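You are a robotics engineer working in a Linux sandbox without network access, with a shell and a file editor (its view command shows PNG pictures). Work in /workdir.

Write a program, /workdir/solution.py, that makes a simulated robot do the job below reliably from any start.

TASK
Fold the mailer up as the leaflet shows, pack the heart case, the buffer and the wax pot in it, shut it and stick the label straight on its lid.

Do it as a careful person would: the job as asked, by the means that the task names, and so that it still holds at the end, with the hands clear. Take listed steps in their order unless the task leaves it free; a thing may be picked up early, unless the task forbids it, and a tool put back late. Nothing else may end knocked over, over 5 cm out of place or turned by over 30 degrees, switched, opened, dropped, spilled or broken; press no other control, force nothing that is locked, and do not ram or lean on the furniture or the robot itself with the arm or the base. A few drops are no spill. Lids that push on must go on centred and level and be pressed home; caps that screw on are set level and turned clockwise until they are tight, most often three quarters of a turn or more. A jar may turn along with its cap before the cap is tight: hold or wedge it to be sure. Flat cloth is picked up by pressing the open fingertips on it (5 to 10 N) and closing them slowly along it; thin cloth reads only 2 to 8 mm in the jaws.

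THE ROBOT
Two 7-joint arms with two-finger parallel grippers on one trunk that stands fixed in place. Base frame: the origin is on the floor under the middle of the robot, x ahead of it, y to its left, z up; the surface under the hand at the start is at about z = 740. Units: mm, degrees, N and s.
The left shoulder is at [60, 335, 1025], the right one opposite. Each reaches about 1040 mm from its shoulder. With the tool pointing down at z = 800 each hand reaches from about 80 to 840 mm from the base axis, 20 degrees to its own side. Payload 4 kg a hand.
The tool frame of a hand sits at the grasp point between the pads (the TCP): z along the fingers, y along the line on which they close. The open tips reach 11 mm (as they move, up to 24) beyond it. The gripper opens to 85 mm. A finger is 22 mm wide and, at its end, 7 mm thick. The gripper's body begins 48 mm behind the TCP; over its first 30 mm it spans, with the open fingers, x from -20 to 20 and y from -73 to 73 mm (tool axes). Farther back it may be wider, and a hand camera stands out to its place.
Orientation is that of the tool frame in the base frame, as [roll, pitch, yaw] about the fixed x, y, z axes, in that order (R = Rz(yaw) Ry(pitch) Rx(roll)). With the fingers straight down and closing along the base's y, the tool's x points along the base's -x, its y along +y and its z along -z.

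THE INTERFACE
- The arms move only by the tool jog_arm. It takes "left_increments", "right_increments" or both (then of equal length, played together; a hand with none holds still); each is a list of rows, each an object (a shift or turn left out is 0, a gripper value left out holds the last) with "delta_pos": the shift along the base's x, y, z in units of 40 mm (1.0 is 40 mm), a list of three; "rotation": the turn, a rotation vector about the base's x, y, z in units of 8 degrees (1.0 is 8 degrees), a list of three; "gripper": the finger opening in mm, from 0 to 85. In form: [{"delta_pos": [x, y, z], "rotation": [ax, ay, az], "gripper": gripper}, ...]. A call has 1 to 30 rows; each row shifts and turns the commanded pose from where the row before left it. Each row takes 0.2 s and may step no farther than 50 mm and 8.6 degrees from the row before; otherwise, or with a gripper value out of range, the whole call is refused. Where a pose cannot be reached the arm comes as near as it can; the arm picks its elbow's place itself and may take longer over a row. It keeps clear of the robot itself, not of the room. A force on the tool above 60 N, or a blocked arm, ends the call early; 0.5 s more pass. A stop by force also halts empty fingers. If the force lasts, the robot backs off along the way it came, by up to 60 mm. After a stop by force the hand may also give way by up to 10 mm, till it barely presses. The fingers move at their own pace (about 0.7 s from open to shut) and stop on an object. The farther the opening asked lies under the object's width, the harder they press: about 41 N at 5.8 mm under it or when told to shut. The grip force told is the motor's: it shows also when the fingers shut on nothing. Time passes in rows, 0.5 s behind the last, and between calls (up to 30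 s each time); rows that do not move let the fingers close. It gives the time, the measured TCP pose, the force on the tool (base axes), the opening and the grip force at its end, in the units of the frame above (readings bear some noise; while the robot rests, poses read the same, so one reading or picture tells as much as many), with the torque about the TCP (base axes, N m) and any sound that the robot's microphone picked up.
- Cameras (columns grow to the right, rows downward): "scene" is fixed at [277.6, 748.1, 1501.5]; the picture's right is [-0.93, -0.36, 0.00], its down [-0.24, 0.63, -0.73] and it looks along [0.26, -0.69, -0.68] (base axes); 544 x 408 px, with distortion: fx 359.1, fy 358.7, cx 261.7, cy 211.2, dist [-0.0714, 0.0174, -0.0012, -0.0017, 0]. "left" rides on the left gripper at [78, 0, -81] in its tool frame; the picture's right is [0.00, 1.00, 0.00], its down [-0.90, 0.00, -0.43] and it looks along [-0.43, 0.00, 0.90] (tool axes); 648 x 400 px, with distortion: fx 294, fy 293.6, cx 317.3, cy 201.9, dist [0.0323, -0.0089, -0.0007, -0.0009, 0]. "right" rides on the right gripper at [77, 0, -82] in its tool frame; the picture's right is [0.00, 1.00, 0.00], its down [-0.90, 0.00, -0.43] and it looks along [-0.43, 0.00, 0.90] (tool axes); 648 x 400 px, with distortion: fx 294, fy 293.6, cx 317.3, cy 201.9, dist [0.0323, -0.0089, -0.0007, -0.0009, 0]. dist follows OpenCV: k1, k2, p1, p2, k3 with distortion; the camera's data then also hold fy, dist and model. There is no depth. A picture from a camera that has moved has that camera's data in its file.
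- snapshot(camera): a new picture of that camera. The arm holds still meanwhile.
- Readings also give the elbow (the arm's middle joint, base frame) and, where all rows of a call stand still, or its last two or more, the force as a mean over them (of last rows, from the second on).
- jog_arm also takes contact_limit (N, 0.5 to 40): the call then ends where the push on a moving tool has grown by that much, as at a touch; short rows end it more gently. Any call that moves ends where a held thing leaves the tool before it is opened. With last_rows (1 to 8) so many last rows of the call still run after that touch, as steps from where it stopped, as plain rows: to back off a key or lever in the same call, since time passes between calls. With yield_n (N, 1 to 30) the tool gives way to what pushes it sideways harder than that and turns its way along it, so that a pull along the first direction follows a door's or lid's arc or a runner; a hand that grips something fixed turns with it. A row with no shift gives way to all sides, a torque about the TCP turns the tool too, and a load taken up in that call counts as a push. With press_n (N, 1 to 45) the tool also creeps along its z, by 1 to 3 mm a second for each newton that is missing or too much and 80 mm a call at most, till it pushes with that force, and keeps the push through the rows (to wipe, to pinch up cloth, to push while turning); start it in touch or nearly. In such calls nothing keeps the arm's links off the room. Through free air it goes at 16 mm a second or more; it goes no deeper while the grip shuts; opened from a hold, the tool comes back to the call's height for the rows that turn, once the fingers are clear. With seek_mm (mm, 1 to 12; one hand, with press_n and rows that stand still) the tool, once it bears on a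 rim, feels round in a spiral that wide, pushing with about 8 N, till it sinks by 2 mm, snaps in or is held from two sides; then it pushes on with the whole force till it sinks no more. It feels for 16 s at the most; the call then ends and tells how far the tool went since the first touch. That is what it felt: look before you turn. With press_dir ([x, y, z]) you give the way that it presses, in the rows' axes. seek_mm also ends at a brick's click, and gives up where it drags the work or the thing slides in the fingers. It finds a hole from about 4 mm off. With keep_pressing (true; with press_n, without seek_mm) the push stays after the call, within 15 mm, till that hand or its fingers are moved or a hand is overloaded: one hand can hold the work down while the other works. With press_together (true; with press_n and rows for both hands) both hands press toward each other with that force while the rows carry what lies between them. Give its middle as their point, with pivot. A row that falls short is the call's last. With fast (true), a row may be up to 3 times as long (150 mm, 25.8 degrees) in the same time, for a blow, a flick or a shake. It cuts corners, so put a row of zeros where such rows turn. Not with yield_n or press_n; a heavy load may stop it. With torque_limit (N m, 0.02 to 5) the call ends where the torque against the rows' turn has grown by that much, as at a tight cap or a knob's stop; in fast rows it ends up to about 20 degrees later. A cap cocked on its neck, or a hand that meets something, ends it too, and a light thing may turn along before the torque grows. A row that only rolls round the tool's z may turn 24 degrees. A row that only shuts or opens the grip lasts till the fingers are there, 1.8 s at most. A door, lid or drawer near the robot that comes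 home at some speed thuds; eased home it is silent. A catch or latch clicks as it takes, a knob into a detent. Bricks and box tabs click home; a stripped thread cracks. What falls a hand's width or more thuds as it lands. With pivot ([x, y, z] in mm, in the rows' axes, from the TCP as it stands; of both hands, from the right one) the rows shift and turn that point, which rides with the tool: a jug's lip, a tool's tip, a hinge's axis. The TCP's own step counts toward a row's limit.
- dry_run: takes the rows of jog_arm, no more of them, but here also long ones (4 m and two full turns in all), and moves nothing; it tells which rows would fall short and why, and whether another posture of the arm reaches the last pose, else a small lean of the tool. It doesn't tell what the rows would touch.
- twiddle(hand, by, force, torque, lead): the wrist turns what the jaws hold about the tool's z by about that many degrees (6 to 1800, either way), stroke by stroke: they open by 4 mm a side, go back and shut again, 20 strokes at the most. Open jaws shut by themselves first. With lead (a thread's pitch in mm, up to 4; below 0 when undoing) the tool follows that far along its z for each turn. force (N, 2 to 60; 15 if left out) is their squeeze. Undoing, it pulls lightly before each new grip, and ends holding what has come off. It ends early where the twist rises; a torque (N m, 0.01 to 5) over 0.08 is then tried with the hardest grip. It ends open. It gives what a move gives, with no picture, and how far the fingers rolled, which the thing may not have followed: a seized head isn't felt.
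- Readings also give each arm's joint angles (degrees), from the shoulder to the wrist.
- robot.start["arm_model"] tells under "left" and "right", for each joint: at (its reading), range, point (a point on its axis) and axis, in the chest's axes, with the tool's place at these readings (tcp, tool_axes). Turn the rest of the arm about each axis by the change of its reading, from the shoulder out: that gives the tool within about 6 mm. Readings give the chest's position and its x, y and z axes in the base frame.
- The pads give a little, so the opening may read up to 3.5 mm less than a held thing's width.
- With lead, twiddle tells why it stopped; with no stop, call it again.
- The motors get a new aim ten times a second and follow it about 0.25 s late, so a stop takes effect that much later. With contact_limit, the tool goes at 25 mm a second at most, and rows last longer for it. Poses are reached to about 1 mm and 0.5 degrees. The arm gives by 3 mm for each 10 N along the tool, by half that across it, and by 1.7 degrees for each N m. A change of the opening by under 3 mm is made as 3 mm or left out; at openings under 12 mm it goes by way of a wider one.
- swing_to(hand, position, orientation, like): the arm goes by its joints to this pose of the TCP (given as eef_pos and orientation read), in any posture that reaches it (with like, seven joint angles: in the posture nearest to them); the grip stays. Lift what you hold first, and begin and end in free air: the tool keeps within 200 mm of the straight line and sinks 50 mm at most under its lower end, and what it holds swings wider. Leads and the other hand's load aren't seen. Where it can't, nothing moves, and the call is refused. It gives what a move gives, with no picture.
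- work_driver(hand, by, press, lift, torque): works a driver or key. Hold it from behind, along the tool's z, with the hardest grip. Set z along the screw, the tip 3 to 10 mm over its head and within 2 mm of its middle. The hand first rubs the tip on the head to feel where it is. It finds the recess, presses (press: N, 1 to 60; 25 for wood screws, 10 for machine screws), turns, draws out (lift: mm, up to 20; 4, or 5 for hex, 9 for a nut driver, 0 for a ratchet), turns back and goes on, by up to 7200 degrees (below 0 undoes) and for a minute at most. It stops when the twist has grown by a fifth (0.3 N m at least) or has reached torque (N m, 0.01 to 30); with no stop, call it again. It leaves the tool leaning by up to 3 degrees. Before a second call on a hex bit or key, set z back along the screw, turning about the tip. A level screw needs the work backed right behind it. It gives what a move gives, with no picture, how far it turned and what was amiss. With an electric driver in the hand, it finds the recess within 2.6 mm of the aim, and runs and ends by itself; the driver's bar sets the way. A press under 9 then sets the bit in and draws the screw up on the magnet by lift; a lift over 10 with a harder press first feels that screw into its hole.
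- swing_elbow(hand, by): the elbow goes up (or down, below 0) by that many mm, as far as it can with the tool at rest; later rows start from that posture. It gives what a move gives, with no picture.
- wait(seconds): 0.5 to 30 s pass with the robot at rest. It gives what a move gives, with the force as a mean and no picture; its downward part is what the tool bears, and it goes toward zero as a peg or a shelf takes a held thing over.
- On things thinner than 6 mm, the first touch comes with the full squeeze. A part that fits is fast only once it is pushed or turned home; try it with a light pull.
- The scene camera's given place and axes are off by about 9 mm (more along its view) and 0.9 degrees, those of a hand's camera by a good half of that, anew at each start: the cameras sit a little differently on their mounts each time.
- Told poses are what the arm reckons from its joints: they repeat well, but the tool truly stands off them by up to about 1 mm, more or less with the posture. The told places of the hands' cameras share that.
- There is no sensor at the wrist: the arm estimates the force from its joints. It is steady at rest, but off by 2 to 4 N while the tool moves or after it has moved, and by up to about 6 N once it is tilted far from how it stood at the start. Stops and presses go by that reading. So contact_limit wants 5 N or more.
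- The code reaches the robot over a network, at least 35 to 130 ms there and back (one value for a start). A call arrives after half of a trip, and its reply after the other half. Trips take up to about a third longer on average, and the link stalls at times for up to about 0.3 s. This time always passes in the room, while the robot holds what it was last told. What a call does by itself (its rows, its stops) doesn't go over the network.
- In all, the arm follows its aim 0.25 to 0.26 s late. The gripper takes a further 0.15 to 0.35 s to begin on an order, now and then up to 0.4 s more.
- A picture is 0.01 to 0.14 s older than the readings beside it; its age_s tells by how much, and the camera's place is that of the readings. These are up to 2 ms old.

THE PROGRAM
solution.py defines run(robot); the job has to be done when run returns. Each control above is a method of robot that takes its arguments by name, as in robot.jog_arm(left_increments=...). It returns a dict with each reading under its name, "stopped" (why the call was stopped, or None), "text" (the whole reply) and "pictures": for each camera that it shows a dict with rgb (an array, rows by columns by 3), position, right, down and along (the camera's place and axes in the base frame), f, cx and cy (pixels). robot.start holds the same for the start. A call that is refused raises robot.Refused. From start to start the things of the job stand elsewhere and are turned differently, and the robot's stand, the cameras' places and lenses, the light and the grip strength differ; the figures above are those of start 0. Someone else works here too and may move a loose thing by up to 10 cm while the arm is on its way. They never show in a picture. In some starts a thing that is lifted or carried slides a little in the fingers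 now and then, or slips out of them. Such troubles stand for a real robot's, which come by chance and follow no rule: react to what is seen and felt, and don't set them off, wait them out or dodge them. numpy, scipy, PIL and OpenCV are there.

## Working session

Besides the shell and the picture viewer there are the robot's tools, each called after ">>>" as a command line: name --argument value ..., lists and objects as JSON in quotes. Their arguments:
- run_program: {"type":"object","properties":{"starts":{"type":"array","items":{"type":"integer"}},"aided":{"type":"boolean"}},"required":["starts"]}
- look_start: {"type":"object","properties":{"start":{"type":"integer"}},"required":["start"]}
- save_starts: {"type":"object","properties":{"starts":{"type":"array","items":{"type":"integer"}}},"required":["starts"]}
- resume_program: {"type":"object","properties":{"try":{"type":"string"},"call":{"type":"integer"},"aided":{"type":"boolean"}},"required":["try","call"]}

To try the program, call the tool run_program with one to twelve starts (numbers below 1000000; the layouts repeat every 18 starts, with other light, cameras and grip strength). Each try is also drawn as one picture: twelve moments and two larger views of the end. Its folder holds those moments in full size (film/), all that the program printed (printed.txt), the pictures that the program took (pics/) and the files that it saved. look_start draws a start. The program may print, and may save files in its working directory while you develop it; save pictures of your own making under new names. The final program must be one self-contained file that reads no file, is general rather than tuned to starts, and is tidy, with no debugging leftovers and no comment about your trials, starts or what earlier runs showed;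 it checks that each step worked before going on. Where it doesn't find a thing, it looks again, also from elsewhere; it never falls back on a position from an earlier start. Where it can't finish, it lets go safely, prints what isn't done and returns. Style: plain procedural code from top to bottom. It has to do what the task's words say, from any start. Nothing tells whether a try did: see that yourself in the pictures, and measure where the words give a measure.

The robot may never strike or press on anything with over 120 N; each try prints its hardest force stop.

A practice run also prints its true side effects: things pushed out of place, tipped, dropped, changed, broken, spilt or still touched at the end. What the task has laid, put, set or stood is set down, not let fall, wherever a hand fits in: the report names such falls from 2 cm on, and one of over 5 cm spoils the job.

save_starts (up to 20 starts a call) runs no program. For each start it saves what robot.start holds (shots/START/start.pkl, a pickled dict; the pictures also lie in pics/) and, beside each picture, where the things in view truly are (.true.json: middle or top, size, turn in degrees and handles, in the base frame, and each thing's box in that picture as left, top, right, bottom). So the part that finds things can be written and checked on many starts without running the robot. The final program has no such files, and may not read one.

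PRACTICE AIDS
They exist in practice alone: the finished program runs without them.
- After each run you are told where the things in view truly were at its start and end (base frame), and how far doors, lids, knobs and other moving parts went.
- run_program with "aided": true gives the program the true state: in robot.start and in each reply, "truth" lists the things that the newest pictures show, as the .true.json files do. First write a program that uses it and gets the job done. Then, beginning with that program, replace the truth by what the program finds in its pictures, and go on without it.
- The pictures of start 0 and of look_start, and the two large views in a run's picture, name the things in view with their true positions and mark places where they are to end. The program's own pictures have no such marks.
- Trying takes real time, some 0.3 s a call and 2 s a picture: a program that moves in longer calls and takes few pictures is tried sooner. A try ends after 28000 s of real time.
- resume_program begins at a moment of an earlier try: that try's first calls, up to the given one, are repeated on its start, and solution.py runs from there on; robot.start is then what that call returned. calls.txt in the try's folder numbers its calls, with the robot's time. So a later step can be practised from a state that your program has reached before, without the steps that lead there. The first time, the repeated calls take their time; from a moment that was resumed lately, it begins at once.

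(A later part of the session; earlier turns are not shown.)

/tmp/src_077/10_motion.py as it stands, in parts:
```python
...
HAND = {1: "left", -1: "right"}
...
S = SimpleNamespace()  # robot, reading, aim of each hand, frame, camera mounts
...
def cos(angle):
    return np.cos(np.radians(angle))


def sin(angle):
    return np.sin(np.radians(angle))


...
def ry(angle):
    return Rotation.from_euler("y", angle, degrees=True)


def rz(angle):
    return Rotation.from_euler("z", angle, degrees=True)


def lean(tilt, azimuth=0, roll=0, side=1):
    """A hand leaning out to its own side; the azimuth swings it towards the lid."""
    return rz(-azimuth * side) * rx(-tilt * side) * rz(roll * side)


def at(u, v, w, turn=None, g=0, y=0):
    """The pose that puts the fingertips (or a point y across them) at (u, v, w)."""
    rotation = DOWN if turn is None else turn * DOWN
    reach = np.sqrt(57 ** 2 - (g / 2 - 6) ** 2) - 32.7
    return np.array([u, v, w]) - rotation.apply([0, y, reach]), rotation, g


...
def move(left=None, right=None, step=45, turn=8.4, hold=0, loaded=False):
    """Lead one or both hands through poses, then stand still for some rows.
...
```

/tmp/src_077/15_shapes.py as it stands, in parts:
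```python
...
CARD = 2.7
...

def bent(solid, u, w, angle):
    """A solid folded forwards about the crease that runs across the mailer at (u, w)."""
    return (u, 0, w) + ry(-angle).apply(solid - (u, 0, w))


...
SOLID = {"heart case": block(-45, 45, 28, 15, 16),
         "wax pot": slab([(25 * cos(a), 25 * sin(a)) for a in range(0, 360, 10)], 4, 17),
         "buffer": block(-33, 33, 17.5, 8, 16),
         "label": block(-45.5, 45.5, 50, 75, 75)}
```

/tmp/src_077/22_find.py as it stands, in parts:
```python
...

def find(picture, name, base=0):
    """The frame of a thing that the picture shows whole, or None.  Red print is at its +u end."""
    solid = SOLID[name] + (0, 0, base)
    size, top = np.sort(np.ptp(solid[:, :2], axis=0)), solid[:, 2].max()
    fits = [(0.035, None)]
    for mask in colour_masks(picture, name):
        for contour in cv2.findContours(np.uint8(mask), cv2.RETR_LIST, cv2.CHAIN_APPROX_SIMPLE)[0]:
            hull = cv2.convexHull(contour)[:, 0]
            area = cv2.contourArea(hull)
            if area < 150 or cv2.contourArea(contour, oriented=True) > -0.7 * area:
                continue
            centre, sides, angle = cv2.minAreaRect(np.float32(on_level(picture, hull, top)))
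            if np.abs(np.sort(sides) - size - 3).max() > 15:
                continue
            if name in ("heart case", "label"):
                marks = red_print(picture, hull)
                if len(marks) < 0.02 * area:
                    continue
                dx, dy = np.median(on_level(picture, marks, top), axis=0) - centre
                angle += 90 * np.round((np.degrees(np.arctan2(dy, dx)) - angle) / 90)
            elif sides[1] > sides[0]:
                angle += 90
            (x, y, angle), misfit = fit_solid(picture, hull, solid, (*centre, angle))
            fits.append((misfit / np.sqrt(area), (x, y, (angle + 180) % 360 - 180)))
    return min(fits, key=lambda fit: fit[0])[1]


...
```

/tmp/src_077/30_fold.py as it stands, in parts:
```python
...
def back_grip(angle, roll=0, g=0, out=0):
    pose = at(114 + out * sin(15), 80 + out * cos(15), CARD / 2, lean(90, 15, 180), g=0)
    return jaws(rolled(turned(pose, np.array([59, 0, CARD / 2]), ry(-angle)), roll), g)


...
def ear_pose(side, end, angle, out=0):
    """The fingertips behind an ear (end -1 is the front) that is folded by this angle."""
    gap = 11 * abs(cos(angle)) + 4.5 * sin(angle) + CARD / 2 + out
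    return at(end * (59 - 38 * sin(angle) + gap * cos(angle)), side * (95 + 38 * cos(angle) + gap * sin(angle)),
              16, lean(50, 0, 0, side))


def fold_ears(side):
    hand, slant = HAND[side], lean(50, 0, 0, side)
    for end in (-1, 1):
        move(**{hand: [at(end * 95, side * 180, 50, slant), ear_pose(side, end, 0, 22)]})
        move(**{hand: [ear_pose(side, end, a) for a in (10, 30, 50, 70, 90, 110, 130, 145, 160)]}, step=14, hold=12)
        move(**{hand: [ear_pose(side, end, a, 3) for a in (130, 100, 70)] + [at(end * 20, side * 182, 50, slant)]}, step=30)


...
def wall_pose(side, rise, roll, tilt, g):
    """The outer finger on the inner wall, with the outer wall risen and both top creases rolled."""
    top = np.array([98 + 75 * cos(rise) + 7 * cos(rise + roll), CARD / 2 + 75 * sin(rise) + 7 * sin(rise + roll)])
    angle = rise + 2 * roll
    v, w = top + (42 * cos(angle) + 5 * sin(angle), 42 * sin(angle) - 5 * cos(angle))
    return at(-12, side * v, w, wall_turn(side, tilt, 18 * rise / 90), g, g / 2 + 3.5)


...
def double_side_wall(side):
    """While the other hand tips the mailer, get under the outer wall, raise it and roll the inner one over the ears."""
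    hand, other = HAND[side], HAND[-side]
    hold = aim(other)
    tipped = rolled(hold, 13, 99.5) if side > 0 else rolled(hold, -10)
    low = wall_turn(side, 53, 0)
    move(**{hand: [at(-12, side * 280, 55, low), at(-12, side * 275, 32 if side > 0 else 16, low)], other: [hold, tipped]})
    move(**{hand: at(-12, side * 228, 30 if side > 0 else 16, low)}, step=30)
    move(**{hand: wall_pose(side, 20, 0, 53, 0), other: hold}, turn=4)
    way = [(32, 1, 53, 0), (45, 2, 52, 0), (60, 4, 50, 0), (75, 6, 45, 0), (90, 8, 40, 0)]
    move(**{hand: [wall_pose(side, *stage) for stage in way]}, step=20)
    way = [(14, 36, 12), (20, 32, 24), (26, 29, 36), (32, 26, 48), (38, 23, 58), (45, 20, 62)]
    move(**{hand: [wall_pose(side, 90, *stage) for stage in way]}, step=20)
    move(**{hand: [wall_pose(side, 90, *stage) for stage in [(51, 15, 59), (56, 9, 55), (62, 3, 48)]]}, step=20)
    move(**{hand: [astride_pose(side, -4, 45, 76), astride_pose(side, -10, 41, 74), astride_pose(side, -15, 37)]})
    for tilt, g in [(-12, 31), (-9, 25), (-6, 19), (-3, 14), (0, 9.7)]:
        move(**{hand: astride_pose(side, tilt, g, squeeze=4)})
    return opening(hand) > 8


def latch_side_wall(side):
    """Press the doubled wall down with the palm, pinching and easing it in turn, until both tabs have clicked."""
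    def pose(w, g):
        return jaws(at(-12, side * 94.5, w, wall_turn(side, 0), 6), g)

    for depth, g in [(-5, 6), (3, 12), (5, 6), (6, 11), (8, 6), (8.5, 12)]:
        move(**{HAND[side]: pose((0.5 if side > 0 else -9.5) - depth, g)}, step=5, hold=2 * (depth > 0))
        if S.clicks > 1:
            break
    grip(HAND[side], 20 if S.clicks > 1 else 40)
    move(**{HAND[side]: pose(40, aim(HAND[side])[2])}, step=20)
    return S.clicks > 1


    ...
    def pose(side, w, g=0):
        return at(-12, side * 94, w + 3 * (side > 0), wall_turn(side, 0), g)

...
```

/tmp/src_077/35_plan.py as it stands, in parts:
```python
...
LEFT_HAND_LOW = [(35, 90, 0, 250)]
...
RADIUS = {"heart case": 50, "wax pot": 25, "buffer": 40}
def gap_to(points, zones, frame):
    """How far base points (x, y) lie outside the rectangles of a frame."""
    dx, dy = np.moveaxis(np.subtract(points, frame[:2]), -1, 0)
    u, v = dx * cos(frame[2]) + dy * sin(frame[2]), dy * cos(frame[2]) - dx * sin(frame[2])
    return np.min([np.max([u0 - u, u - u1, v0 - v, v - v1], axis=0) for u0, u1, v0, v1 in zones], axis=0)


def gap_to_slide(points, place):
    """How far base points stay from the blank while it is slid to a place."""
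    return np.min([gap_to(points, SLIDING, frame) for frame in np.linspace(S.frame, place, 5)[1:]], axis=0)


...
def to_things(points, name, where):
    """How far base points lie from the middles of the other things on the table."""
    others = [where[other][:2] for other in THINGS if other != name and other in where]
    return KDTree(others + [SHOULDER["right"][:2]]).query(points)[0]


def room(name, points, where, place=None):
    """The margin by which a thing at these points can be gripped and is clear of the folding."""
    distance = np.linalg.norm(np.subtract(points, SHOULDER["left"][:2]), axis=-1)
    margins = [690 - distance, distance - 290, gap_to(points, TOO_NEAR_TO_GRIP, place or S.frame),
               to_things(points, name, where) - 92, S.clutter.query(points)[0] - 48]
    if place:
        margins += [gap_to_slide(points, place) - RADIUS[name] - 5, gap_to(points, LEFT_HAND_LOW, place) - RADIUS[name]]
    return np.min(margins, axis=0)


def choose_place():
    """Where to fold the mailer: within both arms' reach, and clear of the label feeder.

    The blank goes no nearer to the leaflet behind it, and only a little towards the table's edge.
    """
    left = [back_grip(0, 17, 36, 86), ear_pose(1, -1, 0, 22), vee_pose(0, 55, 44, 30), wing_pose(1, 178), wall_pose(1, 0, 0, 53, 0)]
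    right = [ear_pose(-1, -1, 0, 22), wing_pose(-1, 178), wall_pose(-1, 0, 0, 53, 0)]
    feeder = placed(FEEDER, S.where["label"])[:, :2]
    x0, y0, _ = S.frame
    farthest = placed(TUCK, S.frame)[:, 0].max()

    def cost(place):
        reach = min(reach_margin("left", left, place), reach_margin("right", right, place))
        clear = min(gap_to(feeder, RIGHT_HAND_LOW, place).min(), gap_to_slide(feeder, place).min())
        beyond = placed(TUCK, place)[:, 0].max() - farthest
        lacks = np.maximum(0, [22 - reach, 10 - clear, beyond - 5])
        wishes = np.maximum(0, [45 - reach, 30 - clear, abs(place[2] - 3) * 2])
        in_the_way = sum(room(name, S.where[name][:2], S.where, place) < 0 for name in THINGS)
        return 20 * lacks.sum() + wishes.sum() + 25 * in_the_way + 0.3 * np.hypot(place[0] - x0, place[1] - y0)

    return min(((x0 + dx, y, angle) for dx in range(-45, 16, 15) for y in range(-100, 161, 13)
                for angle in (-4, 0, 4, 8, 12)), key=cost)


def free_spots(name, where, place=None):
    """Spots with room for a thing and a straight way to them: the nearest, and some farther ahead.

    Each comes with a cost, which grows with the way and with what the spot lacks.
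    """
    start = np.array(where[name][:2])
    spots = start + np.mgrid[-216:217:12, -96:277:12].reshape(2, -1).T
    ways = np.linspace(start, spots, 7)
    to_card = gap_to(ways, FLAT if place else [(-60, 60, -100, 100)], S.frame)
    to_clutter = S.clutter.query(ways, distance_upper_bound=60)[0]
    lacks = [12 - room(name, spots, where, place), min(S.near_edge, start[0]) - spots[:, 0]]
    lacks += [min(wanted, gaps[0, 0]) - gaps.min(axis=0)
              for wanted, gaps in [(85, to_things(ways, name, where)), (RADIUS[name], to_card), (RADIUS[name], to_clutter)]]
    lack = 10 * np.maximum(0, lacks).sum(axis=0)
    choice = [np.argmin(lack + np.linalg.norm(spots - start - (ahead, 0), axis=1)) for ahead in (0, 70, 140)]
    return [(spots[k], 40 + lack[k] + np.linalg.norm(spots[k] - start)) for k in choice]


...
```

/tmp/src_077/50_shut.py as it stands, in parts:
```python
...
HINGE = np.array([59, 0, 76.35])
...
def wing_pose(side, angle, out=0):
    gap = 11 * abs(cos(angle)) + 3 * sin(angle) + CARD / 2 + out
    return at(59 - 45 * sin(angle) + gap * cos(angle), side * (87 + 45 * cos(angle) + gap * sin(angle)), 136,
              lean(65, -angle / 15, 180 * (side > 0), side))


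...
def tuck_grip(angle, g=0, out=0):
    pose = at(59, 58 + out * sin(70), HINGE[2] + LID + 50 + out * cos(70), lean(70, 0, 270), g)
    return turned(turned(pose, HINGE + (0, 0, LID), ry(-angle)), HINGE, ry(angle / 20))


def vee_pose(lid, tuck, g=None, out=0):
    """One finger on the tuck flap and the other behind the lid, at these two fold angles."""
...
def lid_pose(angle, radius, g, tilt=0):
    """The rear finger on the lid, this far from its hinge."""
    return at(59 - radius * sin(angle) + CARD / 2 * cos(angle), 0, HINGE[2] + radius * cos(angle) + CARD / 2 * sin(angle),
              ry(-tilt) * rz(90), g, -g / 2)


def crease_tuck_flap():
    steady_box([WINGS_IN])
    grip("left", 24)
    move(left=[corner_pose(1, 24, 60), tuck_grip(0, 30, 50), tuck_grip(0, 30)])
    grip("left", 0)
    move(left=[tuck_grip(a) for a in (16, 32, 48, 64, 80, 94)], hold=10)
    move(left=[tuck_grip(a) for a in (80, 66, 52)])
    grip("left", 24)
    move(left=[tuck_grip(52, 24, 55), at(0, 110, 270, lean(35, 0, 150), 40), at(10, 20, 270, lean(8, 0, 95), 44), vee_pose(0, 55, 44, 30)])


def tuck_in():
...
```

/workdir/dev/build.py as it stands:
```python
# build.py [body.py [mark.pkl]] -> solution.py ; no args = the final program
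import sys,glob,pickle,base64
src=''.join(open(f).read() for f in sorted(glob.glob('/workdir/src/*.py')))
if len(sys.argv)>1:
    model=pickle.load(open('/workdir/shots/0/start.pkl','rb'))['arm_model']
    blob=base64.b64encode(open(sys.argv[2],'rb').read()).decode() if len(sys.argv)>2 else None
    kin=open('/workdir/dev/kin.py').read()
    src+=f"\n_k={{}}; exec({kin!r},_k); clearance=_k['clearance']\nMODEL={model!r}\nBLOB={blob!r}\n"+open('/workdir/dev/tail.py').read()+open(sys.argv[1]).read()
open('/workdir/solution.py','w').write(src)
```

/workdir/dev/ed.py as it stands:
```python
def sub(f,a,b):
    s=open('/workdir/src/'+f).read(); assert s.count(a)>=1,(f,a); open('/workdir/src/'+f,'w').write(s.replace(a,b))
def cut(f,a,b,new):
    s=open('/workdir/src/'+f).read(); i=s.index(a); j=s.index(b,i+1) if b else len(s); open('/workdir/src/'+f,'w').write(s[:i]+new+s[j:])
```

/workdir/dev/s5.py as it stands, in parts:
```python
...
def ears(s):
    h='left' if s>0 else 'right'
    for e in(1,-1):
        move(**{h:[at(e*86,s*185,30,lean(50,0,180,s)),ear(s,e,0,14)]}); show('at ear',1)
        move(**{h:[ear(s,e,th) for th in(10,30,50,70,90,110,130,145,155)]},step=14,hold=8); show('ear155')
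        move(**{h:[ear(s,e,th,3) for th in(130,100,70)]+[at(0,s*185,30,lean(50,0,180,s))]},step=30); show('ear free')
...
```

View /tmp/a.png

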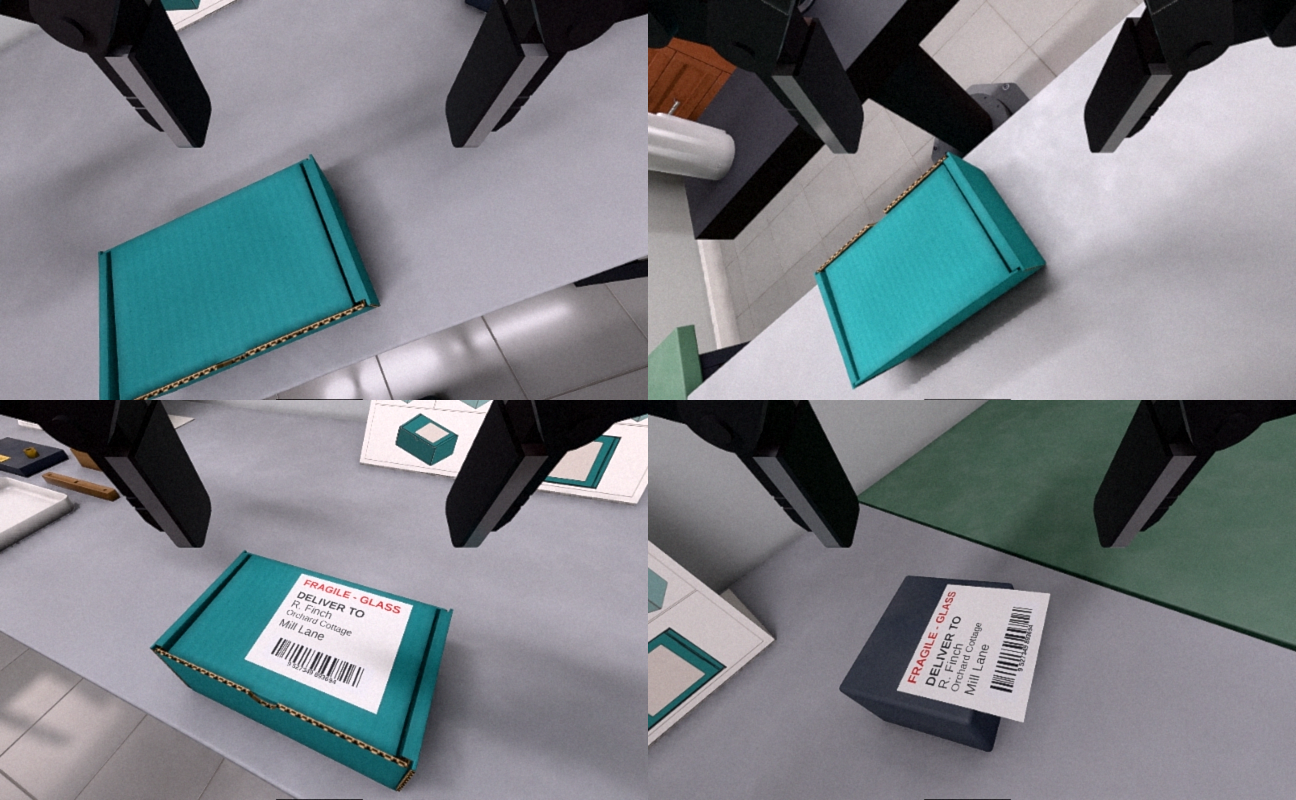

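```bash
cd /workdir; cat dev/ed.py; python dev/build.py; awk 'length>118{print FILENAME":"FNR": "length}' src/*.py; python - <<'E'
import ast,re,collections
s=open('/workdir/solution.py').read(); t=ast.parse(s)
names=[n.name for n in t.body if isinstance(n,(ast.FunctionDef,ast.ClassDef))]+[x.id for n in t.body if isinstance(n,ast.Assign) for x in n.targets if isinstance(x,ast.Name)]
c=collections.Counter(n.id for n in ast.walk(t) if isinstance(n,ast.Name) and isinstance(n.ctx,ast.Load))
print([n for n in names if c[n]==0])
for f in ast.walk(t):
    if isinstance(f,ast.FunctionDef):
        used={n.id for n in ast.walk(f) if isinstance(n,ast.Name) and isinstance(n.ctx,ast.Load)}
        st={n.id for n in ast.walk(f) if isinstance(n,ast.Name) and isinstance(n.ctx,ast.Store)}|{a.arg for a in f.args.args}
        u=st-used-{'_'}
        if u: print(f.name,u)
E
for f in src/*.py; do tail -c 60 $f | od -c | tail -3 | head -2 | tr -d '\n' | tail -c 40; echo; done
```

```text
def sub(f,a,b):
    s=open('/workdir/src/'+f).read(); assert s.count(a)>=1,(f,a); open('/workdir/src/'+f,'w').write(s.replace(a,b))
def cut(f,a,b,new):
    s=open('/workdir/src/'+f).read(); i=s.index(a); j=s.index(b,i+1) if b else len(s); open('/workdir/src/'+f,'w').write(s[:i]+new+s[j:])
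src/30_fold.py:110: 124
src/30_fold.py:133: 120
src/30_fold.py:138: 123
src/35_plan.py:45: 120
src/35_plan.py:54: 132
src/35_plan.py:85: 124
src/50_shut.py:64: 122
src/50_shut.py:76: 139
src/60_label.py:13: 119
src/60_label.py:48: 119
['bent', 'run']
       H   A   N   D   S   }  \n  \n  \n
   5   ,       7   5   )   }  \n  \n  \n
       s   h   a   r   e   )  \n  \n  \n
   t   r   e   [   :   2   ]  \n  \n  \n
   >       1   5   )   ]   )  \n  \n  \n
   _   t   o   p   s   (   )  \n  \n  \n
   n   d       u   p   "   )  \n  \n  \n
   w   i   n   g   s   "   )  \n  \n  \n
       s   h   u   t   "   )  \n  \n  \n
   e   e   d   e   r   "   )  \n  \n  \n
   b   e   l   l   e   d   .   "   )  \n
```

```bash
cd /workdir; cat > /tmp/e.py <<'E'
exec(open('/workdir/dev/ed.py').read())
cut('15_shapes.py','def bent(','EAR =','')
sub('22_find.py','def find(picture, name, base=0):','def find(picture, name):')
sub('22_find.py','solid = SOLID[name] + (0, 0, base)','solid = SOLID[name]')
sub('30_fold.py','''    """Press the doubled wall down with the palm, pinching and easing it in turn, until both tabs have clicked."""
''','''    """Press the doubled wall down with the palm, pinching and easing it in turn.

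    After both tabs have clicked it is eased once more, which seats them fully.
    """
''')
sub('30_fold.py','''        move(**{HAND[side]: pose((0.5 if side > 0 else -9.5) - depth, g)}, step=5, hold=2 * (depth > 0))
        if S.clicks > 1:
            break
''','''        latched = S.clicks > 1
        move(**{HAND[side]: pose((0.5 if side > 0 else -9.5) - depth, g)}, step=5, hold=2 * (depth > 0))
        if latched and g > 6:
            break
''')
sub('30_fold.py','''        move(**{hand: [ear_pose(side, end, a) for a in (10, 30, 50, 70, 90, 110, 130, 145, 160)]}, step=14, hold=12)
        move(**{hand: [ear_pose(side, end, a, 3) for a in (130, 100, 70)] + [at(end * 20, side * 182, 50, slant)]}, step=30)
''','''        fold = [ear_pose(side, end, a) for a in (10, 30, 50, 70, 90, 110, 130, 145, 160)]
        move(**{hand: fold}, step=14, hold=12)
        ease = [ear_pose(side, end, a, 3) for a in (130, 100, 70)]
        move(**{hand: ease + [at(end * 20, side * 182, 50, slant)]}, step=30)
''')
sub('30_fold.py','''    """While the other hand tips the mailer, get under the outer wall, raise it and roll the inner one over the ears."""''',
'''    """While the other hand tips the mailer, get under the outer wall; raise it and roll the inner one in."""''')
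sub('30_fold.py','''    move(**{hand: [at(-12, side * 280, 55, low), at(-12, side * 275, 32 if side > 0 else 16, low)], other: [hold, tipped]})
''','''    outside = [at(-12, side * 280, 55, low), at(-12, side * 275, 32 if side > 0 else 16, low)]
    move(**{hand: outside, other: [hold, tipped]})
''')
sub('35_plan.py','''        margins += [gap_to_slide(points, place) - RADIUS[name] - 5, gap_to(points, LEFT_HAND_LOW, place) - RADIUS[name]]
''','''        margins += [gap_to_slide(points, place) - RADIUS[name] - 5,
                    gap_to(points, LEFT_HAND_LOW, place) - RADIUS[name]]
''')
sub('35_plan.py','''    left = [back_grip(0, 17, 36, 86), ear_pose(1, -1, 0, 22), vee_pose(0, 55, 44, 30), wing_pose(1, 178), wall_pose(1, 0, 0, 53, 0)]
    right = [ear_pose(-1, -1, 0, 22), wing_pose(-1, 178), wall_pose(-1, 0, 0, 53, 0)]
''','''    left, right = ([ear_pose(side, -1, 0, 22), wing_pose(side, 178), wall_pose(side, 0, 0, 53, 0)] for side in (1, -1))
    left += [back_grip(0, 17, 36, 86), vee_pose(0, 55, 44, 30)]
''')
sub('35_plan.py','''    lacks += [min(wanted, gaps[0, 0]) - gaps.min(axis=0)
              for wanted, gaps in [(85, to_things(ways, name, where)), (RADIUS[name], to_card), (RADIUS[name], to_clutter)]]
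''','''    for wanted, gaps in [(85, to_things(ways, name, where)), (RADIUS[name], to_card), (RADIUS[name], to_clutter)]:
        lacks.append(min(wanted, gaps[0, 0]) - gaps.min(axis=0))
''')
sub('50_shut.py','''    return at(59 - radius * sin(angle) + CARD / 2 * cos(angle), 0, HINGE[2] + radius * cos(angle) + CARD / 2 * sin(angle),
              ry(-tilt) * rz(90), g, -g / 2)
''','''    return at(*HINGE + ry(-angle).apply([CARD / 2, 0, radius]), ry(-tilt) * rz(90), g, -g / 2)
''')
sub('50_shut.py','''    move(left=[tuck_grip(52, 24, 55), at(0, 110, 270, lean(35, 0, 150), 40), at(10, 20, 270, lean(8, 0, 95), 44), vee_pose(0, 55, 44, 30)])
''','''    move(left=[tuck_grip(52, 24, 55), at(0, 110, 270, lean(35, 0, 150), 40), at(10, 20, 270, lean(8, 0, 95), 44),
               vee_pose(0, 55, 44, 30)])
''')
E
python /tmp/e.py; cat > /tmp/t.py <<'E'
exec(open('/workdir/dev/vis.py').read())
for angle,radius in[(68,74),(96,85)]:
    print(lid_pose(angle,radius,50)[0], at(59 - radius * sin(angle) + CARD / 2 * cos(angle), 0, HINGE[2] + radius * cos(angle) + CARD / 2 * sin(angle), rz(90), 50, -25)[0])
E
python /tmp/t.py; awk 'length>119{print FILENAME":"FNR": "length}' src/*.py; python dev/m1.py "[0,14]" | cut -c1-200; python dev/build.py dev/t2.py
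```

```text
[-34.11   0.   126.36] [-34.11   0.   126.36]
[-50.68   0.    89.85] [-50.68   0.    89.85]
0 [517,-25,-16]>[517,-9,4] sw0 flipr@peel_label:32 t394 
    5: steady_box:123 g-7/20; draw_off_wall:136 g4/36; draw_off_wall:137 g-0/31; steady_box:123 g6/16; draw_off_wall:137 g7/26
14 [467,4,-34]>[437,108,4] h[407,350]>[383,422] w[527,344]>[623,344] b[324,171]>[492,423] sw35 flipl@carry:57 flipr@lay_label:46 t422 
    5: steady_box:123 g-7/20; draw_off_wall:136 g4/36; draw_off_wall:137 g-0/31; steady_box:123 g6/16; draw_off_wall:137 g7/26
```

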